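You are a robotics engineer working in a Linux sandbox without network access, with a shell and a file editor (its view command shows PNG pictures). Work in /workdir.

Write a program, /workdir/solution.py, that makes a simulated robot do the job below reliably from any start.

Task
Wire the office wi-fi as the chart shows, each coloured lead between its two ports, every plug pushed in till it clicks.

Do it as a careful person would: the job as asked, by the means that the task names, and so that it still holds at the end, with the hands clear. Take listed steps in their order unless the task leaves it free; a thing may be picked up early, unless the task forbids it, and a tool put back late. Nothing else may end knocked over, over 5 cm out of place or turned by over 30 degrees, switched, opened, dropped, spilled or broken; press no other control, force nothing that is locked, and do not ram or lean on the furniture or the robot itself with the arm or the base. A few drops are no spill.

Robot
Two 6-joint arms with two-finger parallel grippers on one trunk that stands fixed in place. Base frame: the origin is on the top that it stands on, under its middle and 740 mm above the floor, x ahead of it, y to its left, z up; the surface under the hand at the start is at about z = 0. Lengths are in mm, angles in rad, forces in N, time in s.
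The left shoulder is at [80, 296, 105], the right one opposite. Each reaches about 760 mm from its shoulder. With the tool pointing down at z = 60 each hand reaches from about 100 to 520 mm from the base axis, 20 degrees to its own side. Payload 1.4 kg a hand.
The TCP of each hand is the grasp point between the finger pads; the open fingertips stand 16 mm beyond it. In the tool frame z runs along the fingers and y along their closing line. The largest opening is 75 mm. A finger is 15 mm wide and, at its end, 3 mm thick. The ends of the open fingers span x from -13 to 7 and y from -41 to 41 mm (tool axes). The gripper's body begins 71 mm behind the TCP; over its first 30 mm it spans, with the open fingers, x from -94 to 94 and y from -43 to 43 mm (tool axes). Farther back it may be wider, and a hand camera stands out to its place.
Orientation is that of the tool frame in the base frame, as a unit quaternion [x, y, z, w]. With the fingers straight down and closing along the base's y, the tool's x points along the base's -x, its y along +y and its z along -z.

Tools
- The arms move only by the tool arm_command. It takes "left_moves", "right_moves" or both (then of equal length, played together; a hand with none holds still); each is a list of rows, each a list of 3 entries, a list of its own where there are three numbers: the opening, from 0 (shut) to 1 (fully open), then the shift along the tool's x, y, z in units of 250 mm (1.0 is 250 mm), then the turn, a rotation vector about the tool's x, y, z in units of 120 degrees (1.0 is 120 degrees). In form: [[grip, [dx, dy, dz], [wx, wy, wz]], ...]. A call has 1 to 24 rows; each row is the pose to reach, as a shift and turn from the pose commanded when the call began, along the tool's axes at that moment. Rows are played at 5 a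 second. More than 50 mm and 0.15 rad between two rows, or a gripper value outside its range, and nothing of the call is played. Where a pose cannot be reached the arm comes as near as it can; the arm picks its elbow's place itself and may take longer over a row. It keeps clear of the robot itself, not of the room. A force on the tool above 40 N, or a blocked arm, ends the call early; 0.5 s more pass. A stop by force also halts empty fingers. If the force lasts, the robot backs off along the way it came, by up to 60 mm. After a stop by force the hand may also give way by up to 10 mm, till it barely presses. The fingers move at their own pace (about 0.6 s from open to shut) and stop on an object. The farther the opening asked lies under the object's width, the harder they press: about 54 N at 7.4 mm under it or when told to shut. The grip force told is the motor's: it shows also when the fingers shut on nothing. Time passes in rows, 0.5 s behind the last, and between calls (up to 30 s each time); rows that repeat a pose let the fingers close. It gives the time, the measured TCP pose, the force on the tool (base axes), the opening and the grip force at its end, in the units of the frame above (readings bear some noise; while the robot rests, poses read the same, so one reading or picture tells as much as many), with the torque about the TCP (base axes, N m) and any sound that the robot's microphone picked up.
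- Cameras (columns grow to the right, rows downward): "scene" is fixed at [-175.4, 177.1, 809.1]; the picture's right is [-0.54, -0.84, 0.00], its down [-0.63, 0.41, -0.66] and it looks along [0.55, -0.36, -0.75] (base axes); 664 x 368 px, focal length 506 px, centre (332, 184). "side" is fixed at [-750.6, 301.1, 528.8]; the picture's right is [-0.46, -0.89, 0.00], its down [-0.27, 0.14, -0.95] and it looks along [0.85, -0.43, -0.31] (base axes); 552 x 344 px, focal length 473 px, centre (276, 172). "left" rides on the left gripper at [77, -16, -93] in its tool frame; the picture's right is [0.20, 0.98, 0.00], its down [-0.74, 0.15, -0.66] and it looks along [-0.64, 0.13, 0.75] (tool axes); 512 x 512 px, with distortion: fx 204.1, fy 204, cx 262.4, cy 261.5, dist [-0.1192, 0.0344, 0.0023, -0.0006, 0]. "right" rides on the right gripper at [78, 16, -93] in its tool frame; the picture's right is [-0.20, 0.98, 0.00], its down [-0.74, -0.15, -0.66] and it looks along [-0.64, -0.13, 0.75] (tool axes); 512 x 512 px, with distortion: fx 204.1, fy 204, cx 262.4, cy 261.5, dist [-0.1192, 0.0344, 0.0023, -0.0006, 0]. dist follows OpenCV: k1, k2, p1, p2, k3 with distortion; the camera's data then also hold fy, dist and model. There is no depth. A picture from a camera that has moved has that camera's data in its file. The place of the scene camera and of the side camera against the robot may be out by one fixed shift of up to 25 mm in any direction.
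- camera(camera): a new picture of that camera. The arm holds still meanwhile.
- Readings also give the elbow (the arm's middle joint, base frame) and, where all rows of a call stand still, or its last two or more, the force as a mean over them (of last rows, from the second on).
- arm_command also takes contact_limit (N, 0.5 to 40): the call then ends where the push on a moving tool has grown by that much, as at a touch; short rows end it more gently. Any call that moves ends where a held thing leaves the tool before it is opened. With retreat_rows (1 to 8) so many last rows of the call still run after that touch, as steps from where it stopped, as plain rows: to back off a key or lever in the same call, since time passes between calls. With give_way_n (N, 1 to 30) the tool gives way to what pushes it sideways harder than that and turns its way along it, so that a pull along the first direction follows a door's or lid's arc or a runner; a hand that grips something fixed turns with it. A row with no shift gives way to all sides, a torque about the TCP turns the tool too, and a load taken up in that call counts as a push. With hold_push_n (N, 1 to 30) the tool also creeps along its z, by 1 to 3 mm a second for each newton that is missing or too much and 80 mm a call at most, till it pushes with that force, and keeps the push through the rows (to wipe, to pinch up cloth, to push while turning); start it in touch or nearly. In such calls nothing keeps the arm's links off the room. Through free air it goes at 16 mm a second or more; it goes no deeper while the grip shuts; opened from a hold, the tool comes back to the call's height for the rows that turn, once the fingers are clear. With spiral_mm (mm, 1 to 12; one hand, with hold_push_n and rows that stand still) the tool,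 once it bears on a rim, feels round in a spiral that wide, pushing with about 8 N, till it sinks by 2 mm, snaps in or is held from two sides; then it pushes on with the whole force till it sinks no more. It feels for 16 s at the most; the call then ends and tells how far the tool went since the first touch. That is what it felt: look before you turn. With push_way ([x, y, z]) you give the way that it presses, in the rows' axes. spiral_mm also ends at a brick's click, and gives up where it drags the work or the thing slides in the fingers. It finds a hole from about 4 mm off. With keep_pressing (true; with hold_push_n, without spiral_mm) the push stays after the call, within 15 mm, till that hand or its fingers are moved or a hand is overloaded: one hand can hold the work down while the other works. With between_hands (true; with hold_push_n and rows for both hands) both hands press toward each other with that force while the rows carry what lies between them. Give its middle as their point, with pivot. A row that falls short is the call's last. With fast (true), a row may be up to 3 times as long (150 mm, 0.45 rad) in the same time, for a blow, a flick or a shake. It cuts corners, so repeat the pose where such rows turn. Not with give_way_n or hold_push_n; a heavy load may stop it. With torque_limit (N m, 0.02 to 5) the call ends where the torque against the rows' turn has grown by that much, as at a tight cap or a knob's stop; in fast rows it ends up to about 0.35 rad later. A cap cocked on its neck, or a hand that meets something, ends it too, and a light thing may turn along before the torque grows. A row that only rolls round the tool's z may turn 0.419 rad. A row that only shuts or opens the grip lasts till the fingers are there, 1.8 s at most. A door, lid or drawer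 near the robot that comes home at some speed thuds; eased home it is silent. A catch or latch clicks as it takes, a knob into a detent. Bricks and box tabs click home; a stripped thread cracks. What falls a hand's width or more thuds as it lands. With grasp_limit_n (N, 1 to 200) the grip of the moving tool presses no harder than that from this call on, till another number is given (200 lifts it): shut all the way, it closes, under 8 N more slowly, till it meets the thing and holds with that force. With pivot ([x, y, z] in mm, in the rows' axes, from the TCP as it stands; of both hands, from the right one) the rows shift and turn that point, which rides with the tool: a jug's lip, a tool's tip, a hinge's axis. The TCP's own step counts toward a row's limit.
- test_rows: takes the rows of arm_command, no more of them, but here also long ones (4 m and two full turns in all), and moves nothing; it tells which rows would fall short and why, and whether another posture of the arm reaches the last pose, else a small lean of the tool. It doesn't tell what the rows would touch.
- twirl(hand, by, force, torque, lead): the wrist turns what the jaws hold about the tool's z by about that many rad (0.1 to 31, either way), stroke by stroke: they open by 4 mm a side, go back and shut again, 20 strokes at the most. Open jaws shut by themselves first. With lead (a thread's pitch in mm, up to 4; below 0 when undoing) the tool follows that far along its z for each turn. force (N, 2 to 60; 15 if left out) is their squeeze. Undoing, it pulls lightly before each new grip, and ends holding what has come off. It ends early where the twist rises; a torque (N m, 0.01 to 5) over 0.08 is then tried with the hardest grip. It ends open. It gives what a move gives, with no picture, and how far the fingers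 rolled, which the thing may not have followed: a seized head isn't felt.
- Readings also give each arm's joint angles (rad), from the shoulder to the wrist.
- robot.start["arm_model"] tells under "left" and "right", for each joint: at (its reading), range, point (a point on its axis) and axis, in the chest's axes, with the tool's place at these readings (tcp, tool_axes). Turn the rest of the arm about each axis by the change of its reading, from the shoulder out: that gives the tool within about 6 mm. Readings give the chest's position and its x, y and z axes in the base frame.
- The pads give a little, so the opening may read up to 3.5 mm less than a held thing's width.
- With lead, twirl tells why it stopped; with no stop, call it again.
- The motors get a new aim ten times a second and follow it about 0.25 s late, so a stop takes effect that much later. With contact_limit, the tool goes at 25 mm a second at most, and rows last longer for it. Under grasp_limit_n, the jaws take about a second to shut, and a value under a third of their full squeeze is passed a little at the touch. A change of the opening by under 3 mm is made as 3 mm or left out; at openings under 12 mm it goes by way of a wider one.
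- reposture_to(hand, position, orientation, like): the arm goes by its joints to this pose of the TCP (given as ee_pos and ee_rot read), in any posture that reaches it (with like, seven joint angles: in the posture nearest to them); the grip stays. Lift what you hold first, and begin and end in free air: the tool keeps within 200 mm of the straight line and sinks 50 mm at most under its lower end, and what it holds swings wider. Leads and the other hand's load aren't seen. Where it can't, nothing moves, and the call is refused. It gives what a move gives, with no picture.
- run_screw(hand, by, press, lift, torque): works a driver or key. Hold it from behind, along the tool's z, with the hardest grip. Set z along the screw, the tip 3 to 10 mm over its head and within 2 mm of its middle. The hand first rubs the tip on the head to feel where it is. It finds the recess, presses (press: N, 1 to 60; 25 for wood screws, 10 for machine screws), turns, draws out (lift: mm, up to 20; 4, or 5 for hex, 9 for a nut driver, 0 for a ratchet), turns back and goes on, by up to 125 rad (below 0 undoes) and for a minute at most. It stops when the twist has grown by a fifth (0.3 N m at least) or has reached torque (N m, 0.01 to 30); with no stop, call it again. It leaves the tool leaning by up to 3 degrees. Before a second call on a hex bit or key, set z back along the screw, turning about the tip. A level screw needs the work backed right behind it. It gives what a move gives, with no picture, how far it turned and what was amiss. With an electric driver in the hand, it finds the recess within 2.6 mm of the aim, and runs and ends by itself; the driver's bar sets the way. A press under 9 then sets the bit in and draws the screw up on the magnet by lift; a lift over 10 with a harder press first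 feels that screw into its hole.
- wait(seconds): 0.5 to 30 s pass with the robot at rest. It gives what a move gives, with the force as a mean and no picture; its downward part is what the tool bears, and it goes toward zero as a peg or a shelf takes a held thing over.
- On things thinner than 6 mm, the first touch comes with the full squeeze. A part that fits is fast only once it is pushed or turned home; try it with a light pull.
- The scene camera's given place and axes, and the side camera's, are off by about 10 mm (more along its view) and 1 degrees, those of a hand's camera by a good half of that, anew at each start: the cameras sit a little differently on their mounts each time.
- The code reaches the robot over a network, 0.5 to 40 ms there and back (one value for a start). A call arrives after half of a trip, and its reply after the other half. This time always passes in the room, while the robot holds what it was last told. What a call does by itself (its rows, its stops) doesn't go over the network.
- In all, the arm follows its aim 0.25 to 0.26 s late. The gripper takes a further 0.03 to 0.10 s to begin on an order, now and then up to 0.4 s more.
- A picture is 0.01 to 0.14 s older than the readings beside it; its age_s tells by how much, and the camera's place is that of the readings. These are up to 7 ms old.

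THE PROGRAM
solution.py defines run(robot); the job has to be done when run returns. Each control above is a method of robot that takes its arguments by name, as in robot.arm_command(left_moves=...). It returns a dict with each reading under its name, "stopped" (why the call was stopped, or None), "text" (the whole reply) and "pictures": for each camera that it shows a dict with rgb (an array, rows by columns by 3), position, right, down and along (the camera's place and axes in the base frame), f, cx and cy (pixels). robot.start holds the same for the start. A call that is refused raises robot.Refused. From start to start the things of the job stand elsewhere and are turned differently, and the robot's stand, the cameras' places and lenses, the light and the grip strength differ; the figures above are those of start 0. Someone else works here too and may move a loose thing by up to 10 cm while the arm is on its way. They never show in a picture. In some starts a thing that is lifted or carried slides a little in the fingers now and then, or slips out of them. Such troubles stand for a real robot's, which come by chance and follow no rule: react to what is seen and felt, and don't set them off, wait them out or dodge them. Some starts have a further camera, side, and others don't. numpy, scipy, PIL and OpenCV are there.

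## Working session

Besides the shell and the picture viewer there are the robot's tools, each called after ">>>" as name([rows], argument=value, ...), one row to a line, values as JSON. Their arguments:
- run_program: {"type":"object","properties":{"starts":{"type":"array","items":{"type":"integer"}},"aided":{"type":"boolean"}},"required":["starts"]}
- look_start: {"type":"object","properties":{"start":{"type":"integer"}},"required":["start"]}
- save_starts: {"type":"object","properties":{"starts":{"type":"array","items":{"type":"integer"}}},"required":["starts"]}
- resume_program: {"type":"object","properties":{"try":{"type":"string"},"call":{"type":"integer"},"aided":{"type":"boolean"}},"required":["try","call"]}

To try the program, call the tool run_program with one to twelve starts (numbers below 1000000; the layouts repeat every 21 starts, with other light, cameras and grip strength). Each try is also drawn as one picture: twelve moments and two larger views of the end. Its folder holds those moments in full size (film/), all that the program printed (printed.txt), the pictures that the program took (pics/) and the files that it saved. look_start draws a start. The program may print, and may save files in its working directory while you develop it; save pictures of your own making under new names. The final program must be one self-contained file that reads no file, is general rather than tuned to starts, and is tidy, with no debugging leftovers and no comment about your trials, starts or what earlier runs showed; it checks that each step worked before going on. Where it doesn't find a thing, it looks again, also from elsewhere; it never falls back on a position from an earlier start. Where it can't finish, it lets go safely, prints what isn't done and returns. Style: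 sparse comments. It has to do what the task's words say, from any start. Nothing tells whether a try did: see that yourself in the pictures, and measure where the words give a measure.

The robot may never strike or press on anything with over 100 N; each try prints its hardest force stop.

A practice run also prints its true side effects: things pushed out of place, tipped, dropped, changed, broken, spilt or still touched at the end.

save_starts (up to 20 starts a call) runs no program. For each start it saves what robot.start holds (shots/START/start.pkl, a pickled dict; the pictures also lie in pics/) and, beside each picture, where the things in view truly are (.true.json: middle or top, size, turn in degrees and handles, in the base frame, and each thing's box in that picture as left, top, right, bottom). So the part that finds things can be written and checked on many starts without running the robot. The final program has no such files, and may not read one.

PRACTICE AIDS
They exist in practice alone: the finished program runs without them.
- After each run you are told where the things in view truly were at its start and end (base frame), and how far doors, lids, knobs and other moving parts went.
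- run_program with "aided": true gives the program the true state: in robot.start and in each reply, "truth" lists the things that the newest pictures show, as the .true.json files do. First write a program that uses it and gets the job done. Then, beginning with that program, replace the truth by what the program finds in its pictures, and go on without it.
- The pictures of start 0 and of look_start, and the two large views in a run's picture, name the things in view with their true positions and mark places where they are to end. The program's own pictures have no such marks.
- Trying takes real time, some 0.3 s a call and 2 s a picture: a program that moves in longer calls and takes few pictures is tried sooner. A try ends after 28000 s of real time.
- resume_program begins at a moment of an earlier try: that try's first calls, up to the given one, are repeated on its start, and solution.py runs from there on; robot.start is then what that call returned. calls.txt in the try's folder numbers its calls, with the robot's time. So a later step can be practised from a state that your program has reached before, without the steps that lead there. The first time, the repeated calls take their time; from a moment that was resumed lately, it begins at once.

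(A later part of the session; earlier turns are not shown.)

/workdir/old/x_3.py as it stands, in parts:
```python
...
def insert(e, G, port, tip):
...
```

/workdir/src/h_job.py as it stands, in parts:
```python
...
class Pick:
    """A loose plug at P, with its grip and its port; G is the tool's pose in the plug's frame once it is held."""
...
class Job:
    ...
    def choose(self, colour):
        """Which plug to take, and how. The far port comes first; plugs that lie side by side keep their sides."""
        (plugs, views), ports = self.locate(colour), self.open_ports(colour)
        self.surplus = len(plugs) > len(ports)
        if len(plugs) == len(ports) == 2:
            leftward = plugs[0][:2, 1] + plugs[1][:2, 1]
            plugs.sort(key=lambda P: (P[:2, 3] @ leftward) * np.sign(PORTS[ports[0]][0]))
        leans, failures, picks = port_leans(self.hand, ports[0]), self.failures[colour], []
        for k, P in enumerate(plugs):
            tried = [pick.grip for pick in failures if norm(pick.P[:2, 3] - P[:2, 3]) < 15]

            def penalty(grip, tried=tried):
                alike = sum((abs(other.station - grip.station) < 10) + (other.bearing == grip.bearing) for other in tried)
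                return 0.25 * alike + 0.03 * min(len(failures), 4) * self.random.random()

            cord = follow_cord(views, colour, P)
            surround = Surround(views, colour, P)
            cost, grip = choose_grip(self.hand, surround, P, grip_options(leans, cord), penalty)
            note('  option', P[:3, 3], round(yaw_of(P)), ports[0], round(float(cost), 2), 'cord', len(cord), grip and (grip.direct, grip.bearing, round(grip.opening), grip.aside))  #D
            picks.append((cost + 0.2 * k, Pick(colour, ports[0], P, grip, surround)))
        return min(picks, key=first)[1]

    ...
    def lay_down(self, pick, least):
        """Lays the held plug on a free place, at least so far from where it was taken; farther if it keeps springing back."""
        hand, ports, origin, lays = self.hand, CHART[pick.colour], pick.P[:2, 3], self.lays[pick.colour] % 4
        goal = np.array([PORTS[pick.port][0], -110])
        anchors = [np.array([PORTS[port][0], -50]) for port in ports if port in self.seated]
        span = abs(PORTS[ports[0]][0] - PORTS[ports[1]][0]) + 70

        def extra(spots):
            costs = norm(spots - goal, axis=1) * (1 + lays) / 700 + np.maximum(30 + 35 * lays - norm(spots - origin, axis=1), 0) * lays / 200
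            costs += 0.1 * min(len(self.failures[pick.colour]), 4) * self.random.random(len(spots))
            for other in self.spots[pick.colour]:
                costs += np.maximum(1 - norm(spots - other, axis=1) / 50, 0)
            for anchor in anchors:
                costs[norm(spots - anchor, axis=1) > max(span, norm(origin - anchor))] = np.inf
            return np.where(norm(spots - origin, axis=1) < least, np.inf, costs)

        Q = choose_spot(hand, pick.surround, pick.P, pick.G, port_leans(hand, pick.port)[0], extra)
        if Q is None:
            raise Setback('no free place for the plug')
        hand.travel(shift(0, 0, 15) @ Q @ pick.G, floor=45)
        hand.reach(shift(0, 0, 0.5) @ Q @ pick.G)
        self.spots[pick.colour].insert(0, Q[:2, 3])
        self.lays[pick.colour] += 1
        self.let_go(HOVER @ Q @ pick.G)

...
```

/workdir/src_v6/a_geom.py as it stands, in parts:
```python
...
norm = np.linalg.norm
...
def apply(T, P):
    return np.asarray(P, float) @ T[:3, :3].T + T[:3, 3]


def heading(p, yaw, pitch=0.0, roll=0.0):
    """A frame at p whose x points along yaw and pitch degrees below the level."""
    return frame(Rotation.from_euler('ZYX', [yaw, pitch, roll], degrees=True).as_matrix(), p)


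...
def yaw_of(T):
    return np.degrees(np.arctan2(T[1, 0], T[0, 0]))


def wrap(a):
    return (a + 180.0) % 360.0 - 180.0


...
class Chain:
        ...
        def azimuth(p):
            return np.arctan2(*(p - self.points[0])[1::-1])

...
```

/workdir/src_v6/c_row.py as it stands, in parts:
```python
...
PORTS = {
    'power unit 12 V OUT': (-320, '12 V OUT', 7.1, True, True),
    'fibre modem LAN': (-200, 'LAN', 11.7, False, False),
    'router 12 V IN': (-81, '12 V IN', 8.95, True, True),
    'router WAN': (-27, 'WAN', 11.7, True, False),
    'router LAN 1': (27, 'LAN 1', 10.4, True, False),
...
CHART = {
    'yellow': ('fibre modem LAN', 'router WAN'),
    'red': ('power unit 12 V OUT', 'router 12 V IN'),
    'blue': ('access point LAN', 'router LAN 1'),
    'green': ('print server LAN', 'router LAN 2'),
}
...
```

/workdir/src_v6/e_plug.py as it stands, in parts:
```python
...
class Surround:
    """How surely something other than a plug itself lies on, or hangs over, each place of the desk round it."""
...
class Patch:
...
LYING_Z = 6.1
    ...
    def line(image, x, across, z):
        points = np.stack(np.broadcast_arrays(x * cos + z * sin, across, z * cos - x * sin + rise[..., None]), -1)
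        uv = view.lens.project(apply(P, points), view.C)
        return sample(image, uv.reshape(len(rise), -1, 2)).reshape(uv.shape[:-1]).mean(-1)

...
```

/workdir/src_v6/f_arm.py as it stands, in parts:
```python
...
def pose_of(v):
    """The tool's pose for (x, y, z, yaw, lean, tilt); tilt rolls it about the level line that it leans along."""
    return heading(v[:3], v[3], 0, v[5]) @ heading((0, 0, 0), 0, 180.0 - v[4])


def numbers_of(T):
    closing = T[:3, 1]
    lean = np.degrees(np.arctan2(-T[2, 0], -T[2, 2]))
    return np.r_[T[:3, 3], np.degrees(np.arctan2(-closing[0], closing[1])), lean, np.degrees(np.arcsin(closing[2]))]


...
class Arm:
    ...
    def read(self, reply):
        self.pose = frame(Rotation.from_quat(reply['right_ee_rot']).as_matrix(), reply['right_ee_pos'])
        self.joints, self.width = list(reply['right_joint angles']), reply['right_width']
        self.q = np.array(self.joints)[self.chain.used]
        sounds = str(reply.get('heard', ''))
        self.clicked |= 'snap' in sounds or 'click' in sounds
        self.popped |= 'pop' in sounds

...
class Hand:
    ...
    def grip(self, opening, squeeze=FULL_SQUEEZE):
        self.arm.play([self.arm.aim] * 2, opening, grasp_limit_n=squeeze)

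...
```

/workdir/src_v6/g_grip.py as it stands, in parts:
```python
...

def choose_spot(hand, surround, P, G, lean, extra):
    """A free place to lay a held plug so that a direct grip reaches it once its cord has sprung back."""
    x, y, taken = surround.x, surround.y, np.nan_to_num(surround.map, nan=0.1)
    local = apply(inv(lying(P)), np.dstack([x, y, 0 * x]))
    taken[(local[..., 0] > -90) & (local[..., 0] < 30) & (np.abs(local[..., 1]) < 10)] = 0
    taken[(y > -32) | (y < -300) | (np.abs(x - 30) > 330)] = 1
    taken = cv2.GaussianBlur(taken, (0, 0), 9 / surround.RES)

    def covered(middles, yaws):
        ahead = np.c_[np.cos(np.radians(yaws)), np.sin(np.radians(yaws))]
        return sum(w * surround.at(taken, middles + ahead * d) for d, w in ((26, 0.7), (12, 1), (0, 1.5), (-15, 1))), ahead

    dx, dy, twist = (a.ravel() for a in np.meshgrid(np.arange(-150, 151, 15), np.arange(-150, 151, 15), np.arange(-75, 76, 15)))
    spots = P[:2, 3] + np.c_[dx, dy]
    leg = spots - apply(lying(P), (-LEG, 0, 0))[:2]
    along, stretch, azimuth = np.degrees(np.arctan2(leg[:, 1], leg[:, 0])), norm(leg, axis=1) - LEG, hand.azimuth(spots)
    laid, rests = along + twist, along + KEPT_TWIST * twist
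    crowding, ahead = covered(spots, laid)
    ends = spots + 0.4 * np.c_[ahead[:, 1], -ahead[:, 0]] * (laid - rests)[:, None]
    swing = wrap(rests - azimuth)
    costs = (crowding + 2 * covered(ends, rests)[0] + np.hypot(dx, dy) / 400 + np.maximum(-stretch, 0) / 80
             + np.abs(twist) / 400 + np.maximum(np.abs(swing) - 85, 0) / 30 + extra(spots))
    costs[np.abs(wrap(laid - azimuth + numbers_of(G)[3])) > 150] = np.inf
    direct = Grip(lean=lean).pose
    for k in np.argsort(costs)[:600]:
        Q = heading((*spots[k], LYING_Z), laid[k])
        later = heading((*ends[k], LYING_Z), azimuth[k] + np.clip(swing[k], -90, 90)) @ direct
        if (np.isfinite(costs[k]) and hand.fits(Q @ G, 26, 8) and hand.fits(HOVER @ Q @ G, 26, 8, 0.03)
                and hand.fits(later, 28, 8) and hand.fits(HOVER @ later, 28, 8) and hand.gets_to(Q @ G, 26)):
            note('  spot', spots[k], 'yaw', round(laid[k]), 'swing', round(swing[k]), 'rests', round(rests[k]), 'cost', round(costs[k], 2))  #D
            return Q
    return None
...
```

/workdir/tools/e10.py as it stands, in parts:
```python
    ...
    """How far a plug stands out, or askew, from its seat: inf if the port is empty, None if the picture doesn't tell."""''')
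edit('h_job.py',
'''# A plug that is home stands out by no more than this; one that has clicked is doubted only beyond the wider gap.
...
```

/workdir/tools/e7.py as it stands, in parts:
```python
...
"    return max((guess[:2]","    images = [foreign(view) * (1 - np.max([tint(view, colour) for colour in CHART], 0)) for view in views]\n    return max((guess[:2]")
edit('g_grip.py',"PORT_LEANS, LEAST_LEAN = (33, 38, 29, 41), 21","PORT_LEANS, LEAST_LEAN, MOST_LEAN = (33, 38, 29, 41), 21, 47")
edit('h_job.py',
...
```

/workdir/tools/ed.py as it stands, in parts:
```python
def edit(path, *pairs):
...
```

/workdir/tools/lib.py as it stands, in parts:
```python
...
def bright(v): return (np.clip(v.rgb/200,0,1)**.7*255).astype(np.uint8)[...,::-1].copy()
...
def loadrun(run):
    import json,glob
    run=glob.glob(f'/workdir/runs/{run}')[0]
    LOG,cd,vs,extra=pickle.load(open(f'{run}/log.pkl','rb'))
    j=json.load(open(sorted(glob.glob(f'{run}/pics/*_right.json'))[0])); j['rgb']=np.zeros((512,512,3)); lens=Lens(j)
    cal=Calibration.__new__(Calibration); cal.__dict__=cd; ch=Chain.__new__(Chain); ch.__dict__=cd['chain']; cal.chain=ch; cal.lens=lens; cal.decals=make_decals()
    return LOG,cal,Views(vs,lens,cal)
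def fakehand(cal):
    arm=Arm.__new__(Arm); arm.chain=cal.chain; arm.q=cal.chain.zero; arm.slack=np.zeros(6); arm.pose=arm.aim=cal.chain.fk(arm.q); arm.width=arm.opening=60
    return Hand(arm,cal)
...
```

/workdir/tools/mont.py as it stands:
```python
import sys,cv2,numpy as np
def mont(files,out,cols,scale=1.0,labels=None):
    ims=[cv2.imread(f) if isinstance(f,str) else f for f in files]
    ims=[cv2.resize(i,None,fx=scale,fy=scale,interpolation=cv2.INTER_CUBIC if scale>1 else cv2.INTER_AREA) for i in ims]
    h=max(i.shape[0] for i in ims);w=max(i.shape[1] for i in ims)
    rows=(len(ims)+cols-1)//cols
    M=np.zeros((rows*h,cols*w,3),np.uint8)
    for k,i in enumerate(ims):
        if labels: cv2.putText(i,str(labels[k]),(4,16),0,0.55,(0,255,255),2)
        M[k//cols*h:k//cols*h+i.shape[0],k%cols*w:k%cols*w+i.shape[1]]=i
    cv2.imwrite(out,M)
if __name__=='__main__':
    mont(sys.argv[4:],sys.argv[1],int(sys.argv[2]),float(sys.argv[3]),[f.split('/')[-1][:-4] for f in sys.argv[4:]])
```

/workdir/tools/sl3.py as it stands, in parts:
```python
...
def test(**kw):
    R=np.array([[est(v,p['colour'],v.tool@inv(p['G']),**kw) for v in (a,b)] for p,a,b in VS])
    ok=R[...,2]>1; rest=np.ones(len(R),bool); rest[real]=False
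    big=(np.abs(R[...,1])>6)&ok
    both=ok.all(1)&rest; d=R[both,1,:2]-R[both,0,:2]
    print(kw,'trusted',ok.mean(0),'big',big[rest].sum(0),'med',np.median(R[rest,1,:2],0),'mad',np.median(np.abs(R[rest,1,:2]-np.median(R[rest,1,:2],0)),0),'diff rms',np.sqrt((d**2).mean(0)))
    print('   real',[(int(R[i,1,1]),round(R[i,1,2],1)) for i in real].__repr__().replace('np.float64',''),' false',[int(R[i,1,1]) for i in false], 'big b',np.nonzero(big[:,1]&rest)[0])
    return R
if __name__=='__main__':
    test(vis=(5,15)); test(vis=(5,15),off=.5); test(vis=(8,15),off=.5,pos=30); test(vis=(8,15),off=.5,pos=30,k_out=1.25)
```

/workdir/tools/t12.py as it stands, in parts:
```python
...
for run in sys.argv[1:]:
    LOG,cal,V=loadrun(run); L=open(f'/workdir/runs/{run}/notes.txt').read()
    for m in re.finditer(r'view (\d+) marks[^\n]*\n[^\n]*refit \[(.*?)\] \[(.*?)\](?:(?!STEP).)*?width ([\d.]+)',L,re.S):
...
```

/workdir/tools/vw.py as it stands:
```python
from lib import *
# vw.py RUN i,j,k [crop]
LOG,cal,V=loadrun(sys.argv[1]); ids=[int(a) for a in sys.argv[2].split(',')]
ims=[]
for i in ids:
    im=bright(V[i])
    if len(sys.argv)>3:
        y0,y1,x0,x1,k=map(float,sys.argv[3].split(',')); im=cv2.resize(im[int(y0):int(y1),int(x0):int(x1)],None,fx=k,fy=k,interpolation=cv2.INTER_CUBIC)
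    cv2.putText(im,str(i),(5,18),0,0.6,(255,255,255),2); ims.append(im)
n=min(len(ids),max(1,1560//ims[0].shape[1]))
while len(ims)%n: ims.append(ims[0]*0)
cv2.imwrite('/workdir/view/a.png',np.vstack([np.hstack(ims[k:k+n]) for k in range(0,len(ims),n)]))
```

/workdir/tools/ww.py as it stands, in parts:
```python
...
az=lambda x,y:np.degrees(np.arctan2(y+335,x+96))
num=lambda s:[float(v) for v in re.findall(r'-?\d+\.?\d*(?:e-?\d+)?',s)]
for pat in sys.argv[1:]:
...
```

View /workdir/view/a.png

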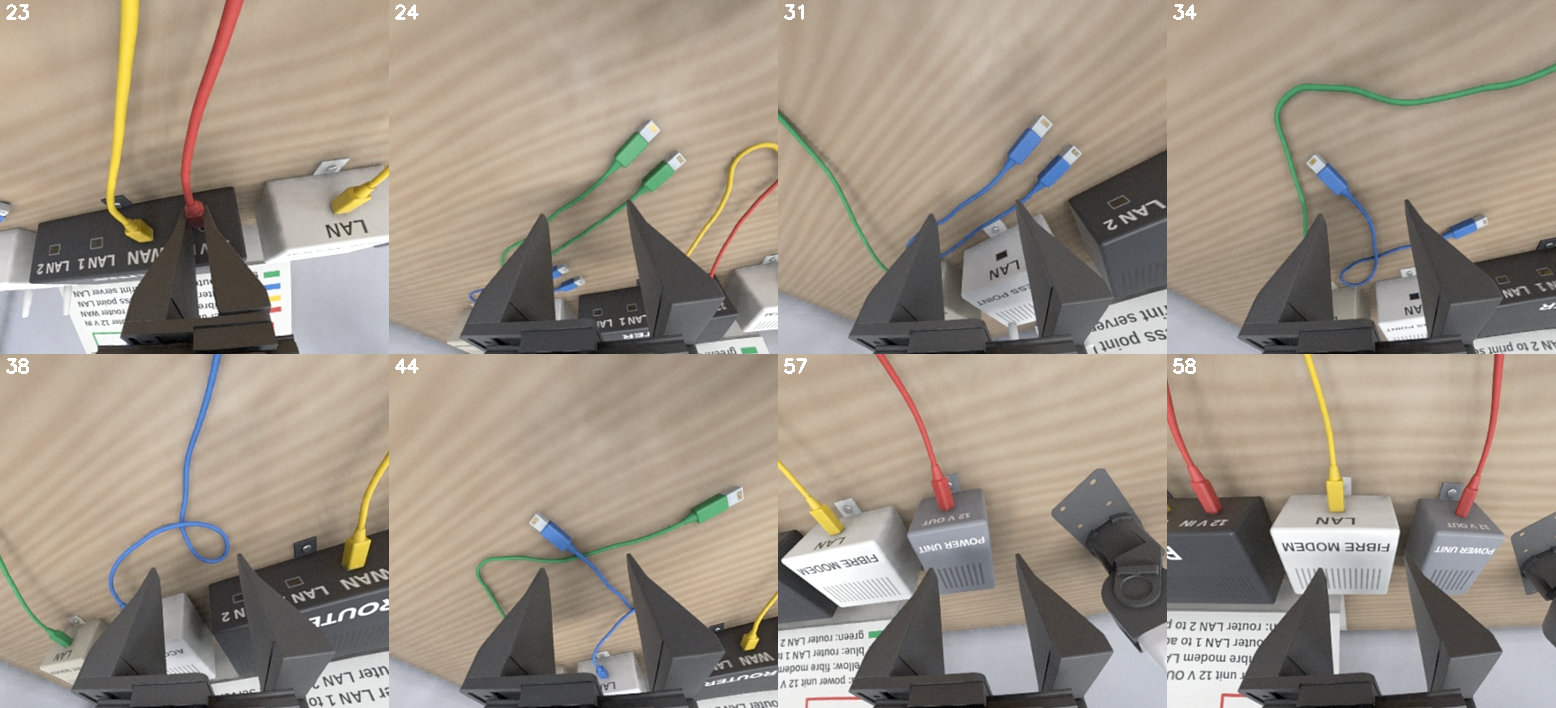

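```bash
cd /workdir/tools; grep "option\|  spot\|SEATED\|SETBACK\|STEP" ../runs/030_start138/notes.txt | sed -n '/STEP yellow/,/STEP green/p' | cut -c1-130 | sed 's/np.float64//' | head -34; grep "option\|  spot" ../runs/028_start117/notes.txt | sed -n '3,7p' | cut -c1-130;  python vw.py 030_start138 9,12,14,15,18,27,31,39 0,400,40,480,0.885
```

```text
[31] STEP yellow
[35]   option [-31.03 -46.31   6.7 ] -32 fibre modem LAN 0.4 cord 10 (False, (0, 0, 0, 0), 28, 0)
[35]   option [-51.57 -77.75   5.62] -34 fibre modem LAN 0.24 cord 10 (True, (-2, 29, 16, 0), 35, 0)
[40]   spot [ -1.09 -91.48] yaw 36 swing -84 rests -13 cost 0.62
[45] STEP yellow
[49]   option [-26.83 -77.35   5.69] 5 fibre modem LAN 0.0 cord 9 (True, (-2, 33, 0, 0), 28, 0)
[49]   option [ -1.67 -85.98  10.63] -10 fibre modem LAN 0.37 cord 10 (True, (-2, 33, 0, 0), 18, 0)
[77] SETBACK the plug did not go home
[77]   spot [ -27.11 -137.53] yaw 12 swing -81 rests -7 cost 0.75
[84] STEP yellow
[88]   option [ -24.43 -136.84    6.54] 13 fibre modem LAN 0.62 cord 6 (False, (-20, 0, 180, 0), 28, 0)
[88]   option [  -7.37 -163.85    9.46] -54 fibre modem LAN 0.45 cord 1 (True, (-2, 29, 24, 0), 39, 0)
[93]   spot [-84.49 -76.43] yaw 31 swing -47 rests 41 cost 1.22
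[100] STEP yellow
[104]   option [-84.15 -75.33   5.35] 30 fibre modem LAN 0.62 cord 7 (False, (-20, 0, 0, 0), 28, 0)
[104]   option [-61.35 -99.18  12.11] -35 fibre modem LAN 0.3 cord 1 (True, (-2, 33, 24, 0), 39, 0)
[109]   spot [  74.07 -113.92] yaw -22 swing -79 rests -22 cost 1.96
[116] STEP yellow
[122]   option [-66.25 -60.41   6.31] 81 fibre modem LAN 0.02 cord 2 (True, (-2, 33, 0, 0), 28, 0)
[133]   SEATED yellow fibre modem LAN True
[136] STEP yellow
[142]   option [ -21.29 -108.12    7.98] -55 router WAN 0.4 cord 9 (False, (0, 0, 180, 0), 28, 0)
[147]   spot [ 38.72 -93.08] yaw 8 swing -86 rests -22 cost 0.53
[154] STEP yellow
[160]   option [-60.56 -44.23   7.44] -18 router WAN 0.4 cord 3 (False, (0, 0, 0, 0), 28, 0)
[165]   spot [ -15.17 -104.9 ] yaw 30 swing -83 rests -9 cost 0.39
[172] STEP yellow
[176]   option [ -21.35 -103.57    7.59] -32 router WAN 0.15 cord 10 (True, (-2, 29, 8, 0), 32, 0)
[188]   SEATED yellow router WAN True
[191] STEP red
[197]   option [-237.9  -199.29    5.64] -25 router 12 V IN 0.43 cord 5 (False, (0, 20, 180, 0), 28, 0)
[202]   spot [-103.84  -63.72] yaw 14 swing -78 rests 14 cost 0.58
[208] STEP red
[212]   option [-106.11  -66.06   11.68] 20 router 12 V IN 0.4 cord 0 (False, (0, 0, 180, 0), 28, 0)
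[34]   option [-30.91 -46.11   6.38] -32 fibre modem LAN 0.4 cord 10 (False, (0, 0, 0, 0), 28, 0)
[34]   option [-51.53 -77.46   5.38] -33 fibre modem LAN 0.24 cord 10 (True, (-2, 29, 16, 0), 35, 0)
[39]   spot [ -1.11 -91.39] yaw 36 swing -84 rests -12 cost 0.61
[49]   option [-38.43 -87.95   4.53] 38 fibre modem LAN 0.73 cord 5 (False, (19, 0, 0, 0), 18, 0)
[49]   option [ -3.7  -92.08   6.52] 22 fibre modem LAN 0.04 cord 6 (True, (-2, 33, 0, 0), 22, 0)
```

View /workdir/view/a.png

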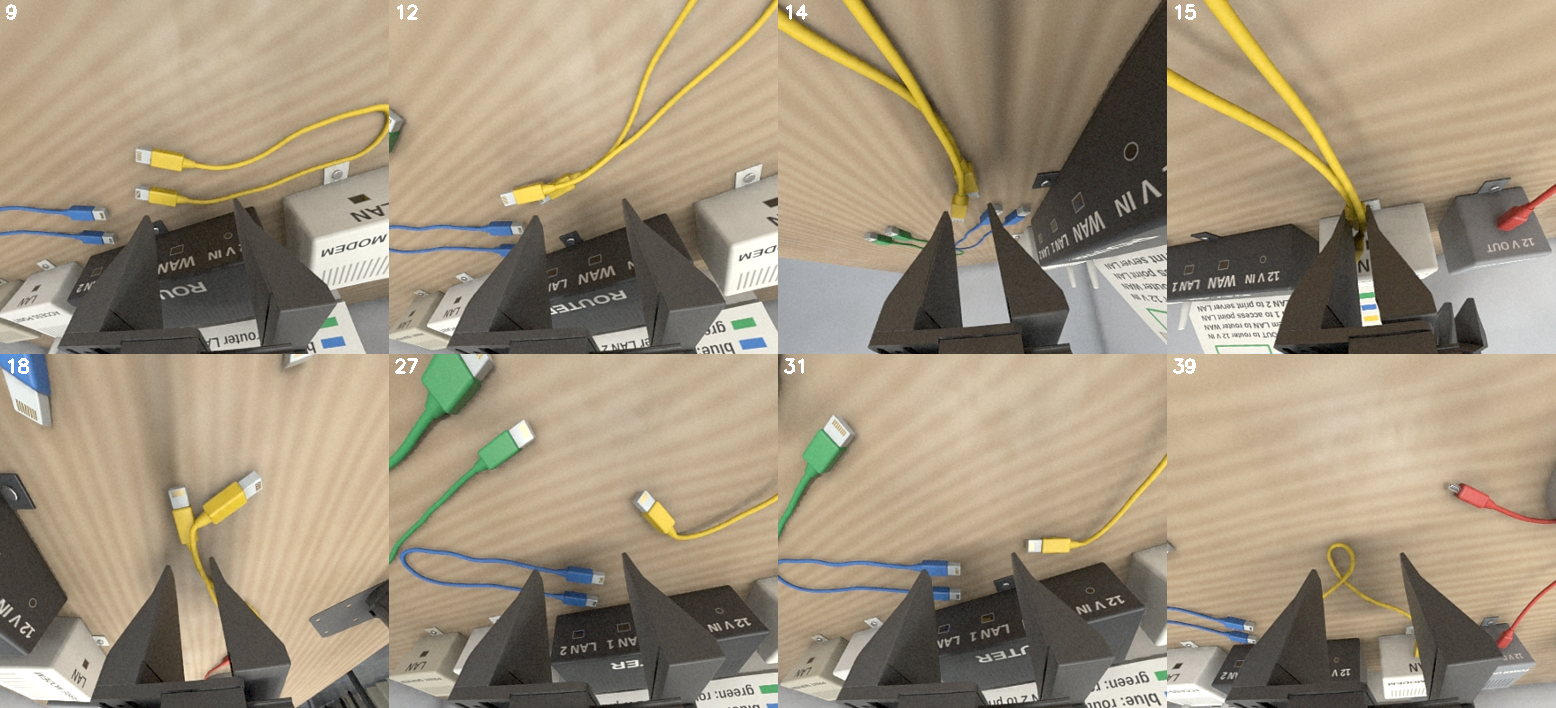

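```bash
cd /workdir/tools; for r in 126 129 130; do echo == $r; grep "option\|  spot \|SEATED\|SETBACK" ../runs/030_start$r/notes.txt | sed '/print server/,$d' | sed 's/np.float64//; s/cord [0-9]* //; s/  */ /g; s/\.[0-9]* / /g' | cut -c1-90 | head -14; done; python - <<'E'
import cv2,numpy as np
from lib import *
ims=[]
for r,ids in (('126',(5,13,20,24)),('129',(5,9,17,24)),('130',(5,13,14,18))):
    LOG,cal,V=loadrun('030_start'+r)
    ims.append(np.hstack([cv2.resize(bright(V[i])[0:340,16:496],None,fx=.8,fy=.8) for i in ids]))
cv2.imwrite('/workdir/view/a.png',np.vstack(ims))
E
```

```text
== 126
[16] option [-139 -58 5.89] 31 fibre modem LAN 0 (True, (-2, 33, 0, 0), 22, 0)
[16] option [-111 -67 6.03] 44 fibre modem LAN 0 (True, (-2, 33, 0, 0), 22, 0)
[26] SEATED yellow fibre modem LAN True
[33] option [-110 -67 6.57] 53 router WAN 0 (True, (-2, 33, 0, 0), 28, 0)
[44] SEATED yellow router WAN True
[51] option [ -71 -144 5.92] -15 power unit 12 V OUT 0 (False, (19, 0, 180, 0), 28, 0)
[51] option [ -75 -176 5.59] -29 power unit 12 V OUT 0 (False, (0, 0, 180, 0), 28, 0)
[57] spot [ -26 -160.06] yaw -17 swing -84 rests -17 cost 0.54
[67] option [ -27 -159 5.45] -11 power unit 12 V OUT 0 (True, (-2, 29, 0, 0), 22, 0)
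[67] option [ -41 -185 5.91] -26 power unit 12 V OUT 0 (True, (-2, 29, 0, 0), 28, 0)
[80] SEATED red power unit 12 V OUT True
[89] option [-151 -177 6.32] -33 router 12 V IN 0 (False, (0, 0, 180, 0), 28, 0)
[94] spot [ -91 -116 ] yaw 22 swing -85 rests 3 cost 0.32
[104] option [ -94 -117 4.32] 6 router 12 V IN 0 (True, (-2, 33, 0, 0), 28, 0)
== 129
[16] option [ 4 -177 4.99] -25 power unit 12 V OUT 0 (True, (-2, 29, 0, 0), 28, 0)
[16] option [ -3 -205 5.74] -28 power unit 12 V OUT 0 (True, (-2, 29, 0, 0), 28, 0)
[28] SEATED red power unit 12 V OUT True
[35] option [-82 -42 6.28] -5 fibre modem LAN 0 (True, (-2, 33, 8, 0), 26, 2)
[35] option [-91 -69 5 ] 0 fibre modem LAN 0 (True, (-2, 33, 0, 0), 28, 0)
[46] SEATED yellow fibre modem LAN True
[53] option [-115 -69 5.75] 8 router WAN 0 (True, (-2, 33, 0, 0), 28, 0)
[65] SEATED yellow router WAN True
[80] option [-155 -232 6.26] -22 router 12 V IN 0 (False, ((-57.0), 0, 180, 0), 22, 0)
[86] spot [ -95 -142.07] yaw 9 swing -84 rests 9 cost 0.32
[99] option [-111 -211 7 ] -11 router 12 V IN 0 (False, ((-41.0), -15, 180, 0), 22, 0)
[105] spot [ -81 -136 ] yaw 13 swing -75 rests 13 cost 0.28
[117] option [ -94 -194 8.36] -4 router 12 V IN 0 (True, (-2, 33, 0, -10), 28, 0)
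[129] SEATED red router 12 V IN True
== 130
[16] option [-73 -66 5.87] 35 fibre modem LAN 0 (True, (-2, 33, 0, 0), 28, 0)
[16] option [-46 -93 5.09] 36 fibre modem LAN 0 (True, (-2, 33, 0, 0), 28, 0)
[27] SEATED yellow fibre modem LAN True
[34] option [-47 -93 5.12] 36 router WAN 0 (True, (-2, 33, 0, 0), 28, 0)
[46] SEATED yellow router WAN True
[55] option [ -13 -133 6 ] -31 power unit 12 V OUT 0 (True, (-2, 29, 0, 0), 22, 0)
[55] option [ -21 -161 7.12] -30 power unit 12 V OUT 0 (True, (-2, 29, 0, 0), 28, 0)
[66] SEATED red power unit 12 V OUT True
[73] option [ -44 -165 5.78] -10 router 12 V IN 0 (True, (-2, 33, 0, 0), 28, 0)
[85] SEATED red router 12 V IN True
```

View /workdir/view/a.png

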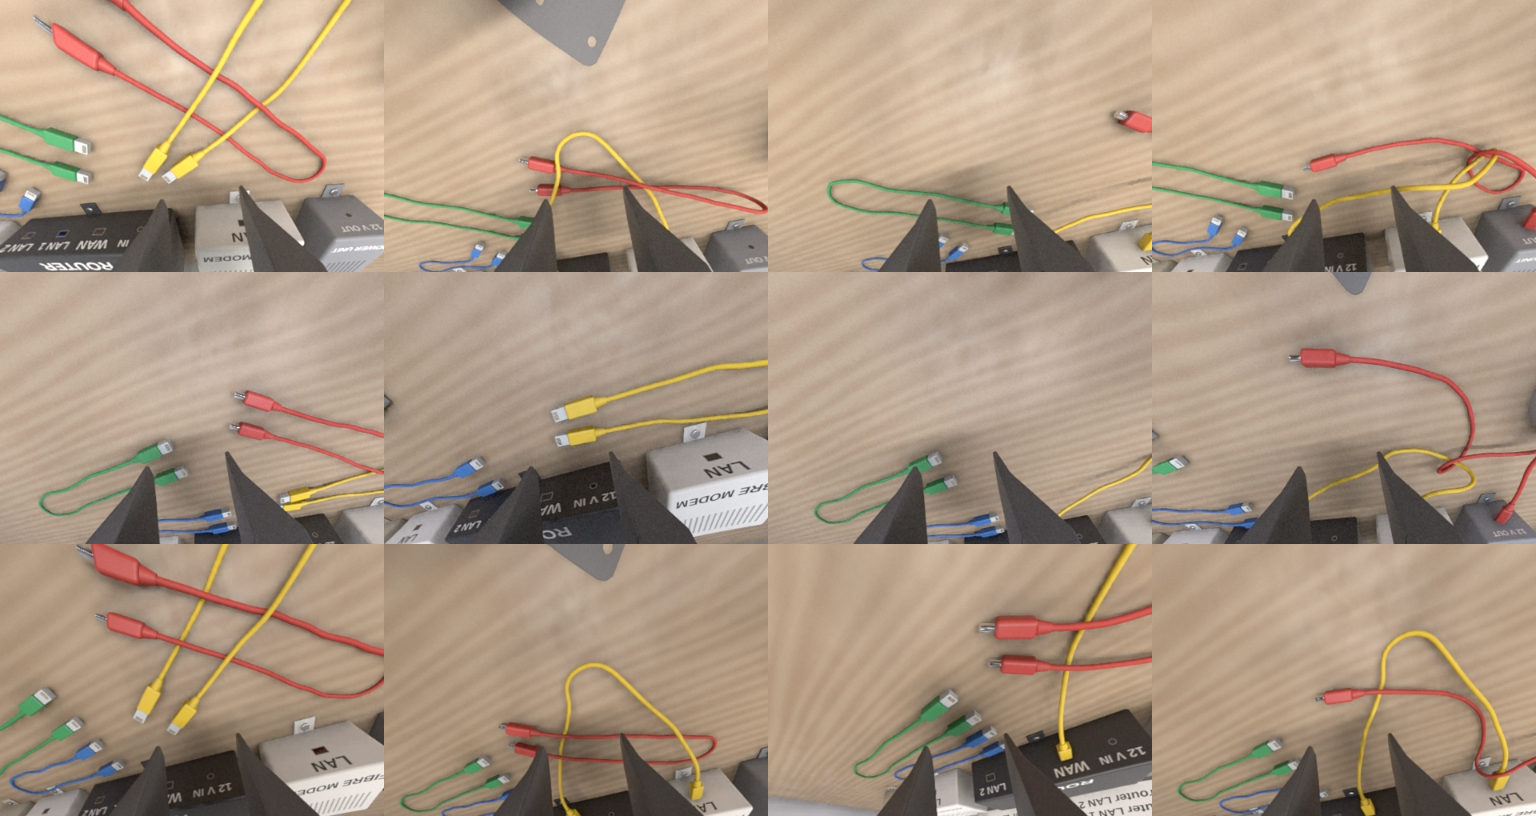

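```bash
cd /workdir/tools; cat lib.py | head -60; python - <<'E'
from ed import edit
edit('g_grip.py',
'''def choose_spot(hand, surround, P, G, lean, extra):
    """A free place to lay a held plug so that a direct grip reaches it once its cord has sprung back."""
''','''def wound(colour, P):
    """A plug's heading, counted so that turning it from there to its port's leaves no loop in its lead."""
    middle = 90 + 70 * np.sign(PORTS[CHART[colour][0]][0])
    return middle + wrap(yaw_of(P) - middle)


def choose_spot(hand, surround, colour, P, G, lean, extra):
    """A free place to lay a held plug so that a direct grip reaches it once its cord has sprung back."""
''',
'''    swing = wrap(rests - azimuth)
''','''    turn, before = numbers_of(G)[3], hand.azimuth(P[:2, 3])
    wrist = wrap(laid + turn - azimuth)
    swing = wound(colour, P) - before + wrist - wrap(yaw_of(P) + turn - before) - (laid - rests)
''',
'''    costs[np.abs(wrap(laid - azimuth + numbers_of(G)[3])) > 150] = np.inf
''','''    costs[np.abs(wrist) > 150] = np.inf
''')
edit('h_job.py',
'choose_spot(hand, pick.surround, pick.P,','choose_spot(hand, pick.surround, pick.colour, pick.P,',
'''            def penalty(grip, tried=tried):
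                alike = sum((abs(other.station - grip.station) < 10) + (other.bearing == grip.bearing) for other in tried)
                return 0.25 * alike + 0.03 * min(len(failures), 4) * self.random.random()
''','''            # The wrist cannot turn through the direction of the arm's base, and the other way round makes a loop.
            looping = abs(wound(colour, P) - self.hand.azimuth(P[:2, 3])) > 180
            beneath = any(norm(Q[:2, 3] - P[:2, 3]) < 40 and Q[2, 3] > P[2, 3] + 2.5 for Q in plugs)

            def penalty(grip, tried=tried, looping=looping):
                alike = sum((abs(other.station - grip.station) < 10) + (other.bearing == grip.bearing) for other in tried)
                return 0.25 * alike + 0.9 * (looping and abs(grip.turn) < 90) + 0.03 * min(len(failures), 4) * self.random.random()
''',
'''grip.bearing) for other in tried]

            # The''','''grip.bearing) for other in tried]
            # The''') if False else None
E
python - <<'E'
import sys; sys.path.insert(0,'/workdir/tools')
from ed import edit
edit('h_job.py',
'choose_spot(hand, pick.surround, pick.P,','choose_spot(hand, pick.surround, pick.colour, pick.P,',
'''
            def penalty(grip, tried=tried):
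                alike = sum((abs(other.station - grip.station) < 10) + (other.bearing == grip.bearing) for other in tried)
                return 0.25 * alike + 0.03 * min(len(failures), 4) * self.random.random()
''','''            beneath = any(norm(Q[:2, 3] - P[:2, 3]) < 40 and Q[2, 3] > P[2, 3] + 2.5 for Q in plugs)
            # The wrist cannot turn through the direction of the arm's base, and the other way round makes a loop.
            looping = abs(wound(colour, P) - self.hand.azimuth(P[:2, 3])) > 180

            def penalty(grip, tried=tried, looping=looping):
                alike = sum((abs(other.station - grip.station) < 10) + (other.bearing == grip.bearing) for other in tried)
                return 0.25 * alike + 0.9 * (looping and abs(grip.turn) < 90) + 0.03 * min(len(failures), 4) * self.random.random()
''',
'picks.append((cost + 0.2 * k, Pick','picks.append((cost + 0.2 * k + 0.6 * beneath, Pick')
E
grep -n "wound" ../src/*.py | cut -c1-120
```

```text
import sys,pickle,time,os
sys.path.insert(0,'/workdir/tools')
from mont import mont
for n in sorted(os.listdir('/workdir/src')):
    if n[1]=='_' and n[0]<'w' and n.endswith('.py'): exec(compile(open('/workdir/src/'+n).read(),n,'exec'))
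np.set_printoptions(suppress=True,precision=2,linewidth=200)
U=np.array([1,1,1,57.3,57.3,57.3])
def rpose(r): return frame(Rotation.from_quat(r['right_ee_rot']).as_matrix(),r['right_ee_pos'])
def note(*a):
    if os.environ.get('V'): print(*a)
VERBOSE=False
def overlay(v,colour,pose,half=40,k=4,img=None,C=None,more=()):
    lens=v.lens; C=v.C if C is None else C
    S=SHAPES[colour]; c=lens.project(pose[:3,3],C); o=np.round(c).astype(int)-half
    im=(np.clip(v.rgb/200,0,1)**.7*255).astype(np.uint8) if img is None else np.dstack([np.uint8(img*255)]*3)
    im=np.pad(im,((200,200),(200,200),(0,0)))[max(o[1]+200,0):,max(o[0]+200,0):][:2*half,:2*half]
    im=cv2.resize(im,None,fx=k,fy=k,interpolation=cv2.INTER_CUBIC)[...,::-1].copy()
    for pose,col in [(pose,(255,0,255))][:more is not None]+[(m,(255,255,0)) for m in more or ()]:
        for P in (S.body,S.boot,S.nose): cv2.polylines(im,[np.int32(((lens.outline(apply(pose,P),C)-o+.5)*k-.5)*16)],True,col,1,cv2.LINE_AA,4)
    return im
def bright(v): return (np.clip(v.rgb/200,0,1)**.7*255).astype(np.uint8)[...,::-1].copy()
class Views:
    def __init__(s,vs,lens,cal): s.vs,s.lens,s.cal=vs,lens,cal
    def __len__(s): return len(s.vs)
    def __getitem__(s,i):
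        d=s.vs[i]; v=View.__new__(View); v.__dict__=dict(d); v.lens=s.lens; v.maps={}
        v.rgb=(cv2.imdecode(d['png'],1) if 'png' in d else d['rgb']).astype(np.float32); v.grey=v.rgb.mean(2)
        v.mount=d.get('mount',s.cal.mount); v.hand=hand_mask(s.lens,v.mount,v.width)
        v.hidden=np.unpackbits(d['hidden']).reshape(512,512) if 'hidden' in d else v.hand
        return v
def loadrun(run):
    import json,glob
    run=glob.glob(f'/workdir/runs/{run}')[0]
    LOG,cd,vs,extra=pickle.load(open(f'{run}/log.pkl','rb'))
    j=json.load(open(sorted(glob.glob(f'{run}/pics/*_right.json'))[0])); j['rgb']=np.zeros((512,512,3)); lens=Lens(j)
    cal=Calibration.__new__(Calibration); cal.__dict__=cd; ch=Chain.__new__(Chain); ch.__dict__=cd['chain']; cal.chain=ch; cal.lens=lens; cal.decals=make_decals()
    return LOG,cal,Views(vs,lens,cal)
def fakehand(cal):
    arm=Arm.__new__(Arm); arm.chain=cal.chain; arm.q=cal.chain.zero; arm.slack=np.zeros(6); arm.pose=arm.aim=cal.chain.fk(arm.q); arm.width=arm.opening=60
    return Hand(arm,cal)
def euler(T): return Rotation.from_matrix(T[:3,:3]).as_euler('ZYX',degrees=True)
def true_plug(v,colour,P):
    """nearest true plug: desk centre, yaw, tilt, raw"""
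    best=None
    for t in v.truth or []:
        if t['name']==colour+' plug':
            c=apply(v.base,t['centre']); d=norm(c[:2]-P[:2,3])
            if best is None or d<best[0]: best=(d,c,t)
    return best
../src/g_grip.py:105:def wound(colour, P):
../src/g_grip.py:132:    swing = wound(colour, P) - before + wrist - wrap(yaw_of(P) + turn - before) - (laid - rests)
../src/h_job.py:206:            looping = abs(wound(colour, P) - self.hand.azimuth(P[:2, 3])) > 180
```

```bash
cd /workdir/tools; cat > rl.py <<'E'
from lib import *
import re,glob
num=lambda s:[float(v) for v in re.findall(r'-?\d+\.?\d*(?:e-?\d+)?',s)]
def lays(run):
    L=open(f'/workdir/runs/{run}/notes.txt').read().split('\n'); out=[]; vs=[]; cur=None; col=None; cnt={}
    for l in L:
        if ' view ' in l: vs.append(int(l.split('view')[1].split()[0]))
        if 'STEP' in l: col=l.split()[-1]; cur=dict(col=col,opts=[],failed=False)
        elif 'option' in l:
            v=num(l.split('option')[1])[:4]; cur['opts'].append(v); cur['views']=vs[-2:]; cur['port']=next(p for p in PORTS if p in l)
            if out and out[-1]['col']==col and len(out[-1]['next'])<2 and out[-1].get('nv',vs[-1])==vs[-1]: out[-1]['next'].append(v); out[-1]['nv']=vs[-1]
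        elif 'refit' in l and cur: v=num(l.split('refit')[1]); cur['P']=heading((*v[:2],LYING_Z),v[3])
        elif 'gripped' in l and cur: cur['G']=pose_of(num(l.split('gripped')[1])[:6])
        elif 'SETBACK' in l and cur: cur['failed']=True
        elif 'SEATED' in l: cnt[col]=0
        elif '  spot [' in l and cur and 'P' in cur and 'G' in cur:
            cur['spot']=num(l.split('spot')[1]); cur['next']=[]; cur['lays']=cnt.get(col,0); cnt[col]=cur['lays']+1; out.append(cur); cur=None
    return out
def replay(hand,V,d):
    P,col=d['P'],d['col']; job=Job.__new__(Job); job.hand=hand; job.random=np.random.default_rng(0)
    job.seated=V.vs[d['views'][-1]]['seated']; job.lays={col:d['lays']}; job.failures={col:[]}
    job.spots={col:[np.array(o[:2]) for o in d['opts'] if norm(o[:2]-P[:2,3])>12]}
    S=Surround([V[i] for i in d['views']],col,P); pick=Pick(col,d['port'],P,None,S); pick.G=d['G']
    got=[]
    class Done(Exception): pass
    def travel(*a,**k): raise Done
    hand.travel=travel; hand.gets_to=lambda *a:True
    import lib; lib.note=lambda *a:got.append(a)
    try: job.lay_down(pick,30)
    except (Done,Setback): pass
    g=[a for a in got if a[0]=='  spot']
    return S,(np.r_[g[0][1],g[0][3],g[0][5],g[0][7],g[0][9]] if g else None)
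if __name__=='__main__':
    ims=[]
    for arg in sys.argv[1:]:
        run,ks=arg.split(':'); LOG,cal,V=loadrun(run); hand=fakehand(cal); D=lays(run)
        for k,d in enumerate(D):
            if d['col'][0] not in ks or d['failed']: continue
            S,new=replay(hand,V,d); P=d['P']
            print(run,d['col'],P[:2,3].round(),round(wound(d['col'],P)),'turn',round(numbers_of(d['G'])[3]),'old',np.round(d['spot'],1),'new',new if new is None else new.round(1))
            im=cv2.cvtColor(np.uint8(255-np.nan_to_num(S.map,nan=.25)*200),cv2.COLOR_GRAY2BGR)
            px=lambda p:tuple(np.int32((np.array(p[:2])-S.corner)/S.RES))
            def arrow(p,yaw,c): cv2.arrowedLine(im,px(apply(heading((*p,0),yaw),(-25,0,0))),px(apply(heading((*p,0),yaw),(26,0,0))),c,2)
            arrow(P[:2,3],yaw_of(P),(0,160,0)); arrow(d['spot'][:2],d['spot'][2],(255,120,0))
            if new is not None: arrow(new[:2],new[2],(0,0,255)); arrow(new[:2],new[4],(200,0,255))
            cv2.line(im,px((-500,0)),px((500,0)),(0,0,0),1)
            ims.append(cv2.resize(im[::-1],(300,300),interpolation=cv2.INTER_AREA))
    while len(ims)%5: ims.append(ims[0]*0)
    cv2.imwrite('/workdir/view/a.png',np.vstack([np.hstack(ims[k:k+5]) for k in range(0,len(ims),5)]))
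E
python rl.py 030_start132:g 030_start126:b 030_start143:bg 028_start122:g 2>&1 | cut -c1-170
```

```text
030_start132 green [ 157. -142.] 204 turn 180 old [ 306.7 -232.1  -44.   -87.   -73.     1. ] new [  6.7 -67.1 133.   96.  162.    1.4]
030_start126 blue [103. -63.] 215 turn 180 old [ 178.1 -123.3  -36.  -121.   -84.     1.9] new [ -31.9  -63.3 -191.   112.  -172.     1.7]
030_start126 blue [ 158. -150.] 267 turn -180 old [ 233.2 -134.5  -35.   -85.   -55.     0.4] new [   8.2  -59.5 -231.   109.  -182.     2.2]
030_start126 blue [  44. -227.] 267 turn 180 old [ 118.6 -212.4  -36.   -84.   -55.     0.7] new [ -31.4  -77.4 -218.    96.  -189.     2.3]
030_start143 green [ -24. -190.] 215 turn -180 old [-144.2  -84.9  177.    78.   177.     1.1] new [-129.2  -69.9  173.    78.   173.     1.1]
030_start143 blue [116. -41.] 200 turn -180 old [ 251.3 -175.6  -50.  -103.   -79.     1.4] new [  26.3  -55.6 -179.   126.  -169.     1.9]
030_start143 blue [  27. -189.] 231 turn -180 old [ 161.8 -249.4  -49.   -87.   -69.     0.8] new [ -18.2 -129.4 -231.   111.  -182.     1.3]
030_start143 green [  20. -221.] 192 turn -180 old [ 50.4 -86.5 141.   83.  141.    0.4] new [ 50.4 -86.5 141.   83.  141.    0.4]
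028_start122 green [ -24. -190.] 215 turn -180 old [ 125.8 -250.1  -38.   -88.   -67.     1.1] new [-129.2  -70.1  173.    78.   173.     1.1]
028_start122 green [  49. -212.] 206 turn 180 old [ 19.3 -76.6 129.   85.  149.    0.5] new [ 19.3 -76.6 129.   84.  149.    0.5]
```

View /workdir/view/a.png

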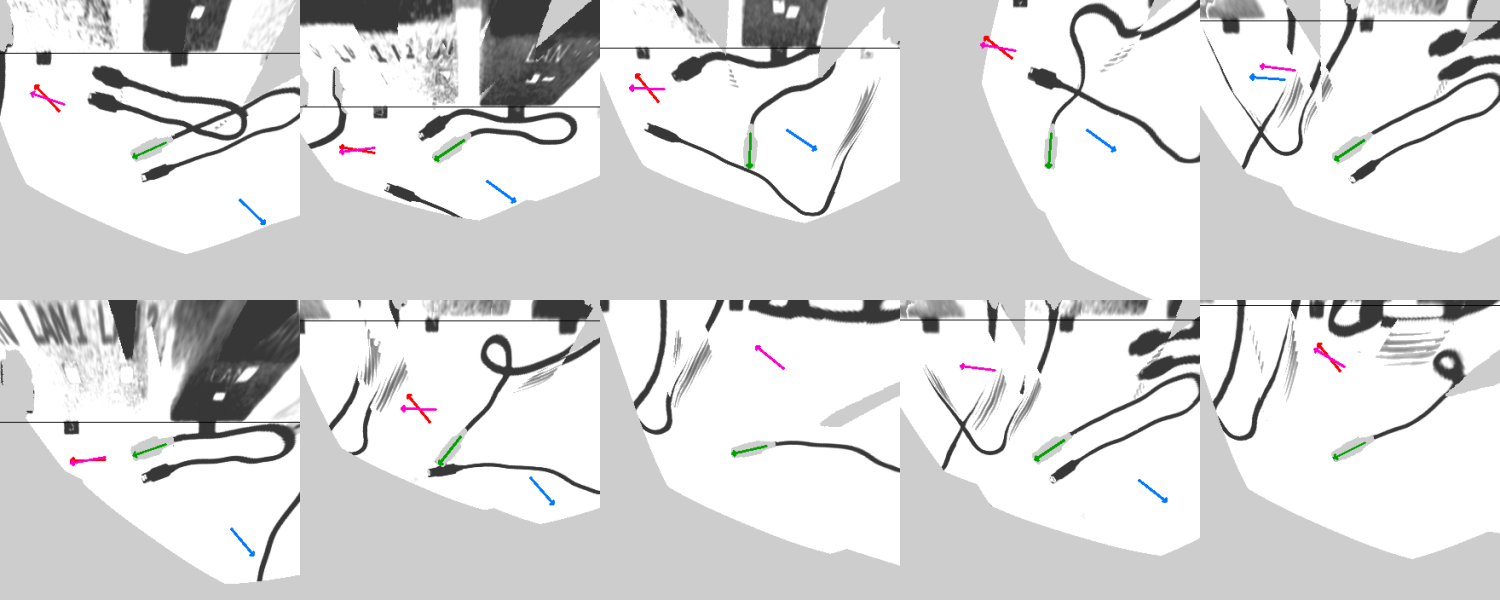

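```bash
cd /workdir/tools; python - <<'E'
from ed import edit
edit('g_grip.py',
'''for d, w in ((26, 0.7), (12, 1), (0, 1.5), (-15, 1))), ahead''',
'''for d, w in ((26, 0.7), (12, 1), (0, 1.5), (-15, 1), (-32, 0.6), (-48, 0.4))), ahead''')
E
python rl.py 030_start138:y 028_start117:yr 030_start127:bg 030_start131:rbg 030_start128:g 030_start132:g 2>&1 | cut -c1-170
```

```text
030_start138 yellow [-31. -46.] -33 turn 0 old [ -1.1 -91.5  36.  -84.  -13.    0.6] new [ 28.9 -91.5  11.  -85.  -19.    0.7]
030_start138 yellow [ -24. -136.] 14 turn -180 old [-84.5 -76.4  31.  -47.   41.    1.2] new [-54.5 -76.4  23.  -49.   33.    1.2]
030_start138 yellow [-61. -99.] -35 turn 0 old [  74.1 -113.9  -22.   -79.   -22.     2. ] new [  74.1 -113.9  -22.   -79.   -22.     1.9]
030_start138 yellow [ -21. -108.] -55 turn -180 old [ 38.7 -93.1   8.  -86.  -22.    0.5] new [ 38.7 -93.1   8.  -86.  -22.    0.4]
030_start138 yellow [-60. -45.] -20 turn 0 old [ -15.2 -104.9   30.   -83.    -9.     0.4] new [-15.2 -89.9  18.  -85.  -11.    0.4]
028_start117 yellow [-31. -46.] -33 turn 0 old [ -1.1 -91.4  36.  -84.  -12.    0.6] new [ 28.9 -91.4  11.  -85.  -18.    0.7]
028_start117 red [-221. -148.] 1 turn 0 old [-100.6 -102.8    9.   -82.     9.     0.4] new [-85.6 -87.8  12.  -76.   12.    0.4]
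028_start117 red [-108. -108.] 15 turn 180 old [-77.5 -78.   21.  -66.   21.    0.3] new [-77.5 -78.   21.  -65.   21.    0.3]
030_start127 blue [ 90. -63.] 191 turn -180 old [ -15.   -77.6 -230.    97.  -191.     1.2] new [   0.   -62.6 -233.    96.  -194.     1.2]
030_start127 green [ 118. -248.] 180 turn 180 old [ 87.7 -98.3 127.   85.  137.    0.4] new [ 87.7 -98.3 127.   85.  137.    0.4]
030_start131 red [ -96. -174.] 20 turn 0 old [ -51.1 -129.4   12.   -55.    22.     0.3] new [-21.1 -99.4  30.  -41.   30.    0.4]
030_start131 blue [160. -55.] 184 turn -180 old [ 114.6  -70.5 -248.   111.  -199.     1.4] new [  84.6  -70.5 -233.   111.  -194.     1.4]
030_start131 green [  61. -197.] 171 turn 180 old [ 91.4 -91.7 135.   84.  135.    0.3] new [ 91.4 -91.7 135.   84.  135.    0.3]
030_start128 green [ 173. -136.] 182 turn 180 old [ 22.9 -75.9 125.   88.  154.    1.1] new [ 22.9 -75.9 125.   88.  154.    1.1]
030_start128 green [  64. -247.] 184 turn -180 old [  64.4 -126.9  116.    83.   135.     0.4] new [  49.4 -126.9  118.    82.   138.     0.4]
030_start132 green [ 157. -142.] 204 turn 180 old [ 306.7 -232.1  -44.   -87.   -73.     1. ] new [  6.7 -67.1 133.   96.  162.    1.4]
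```

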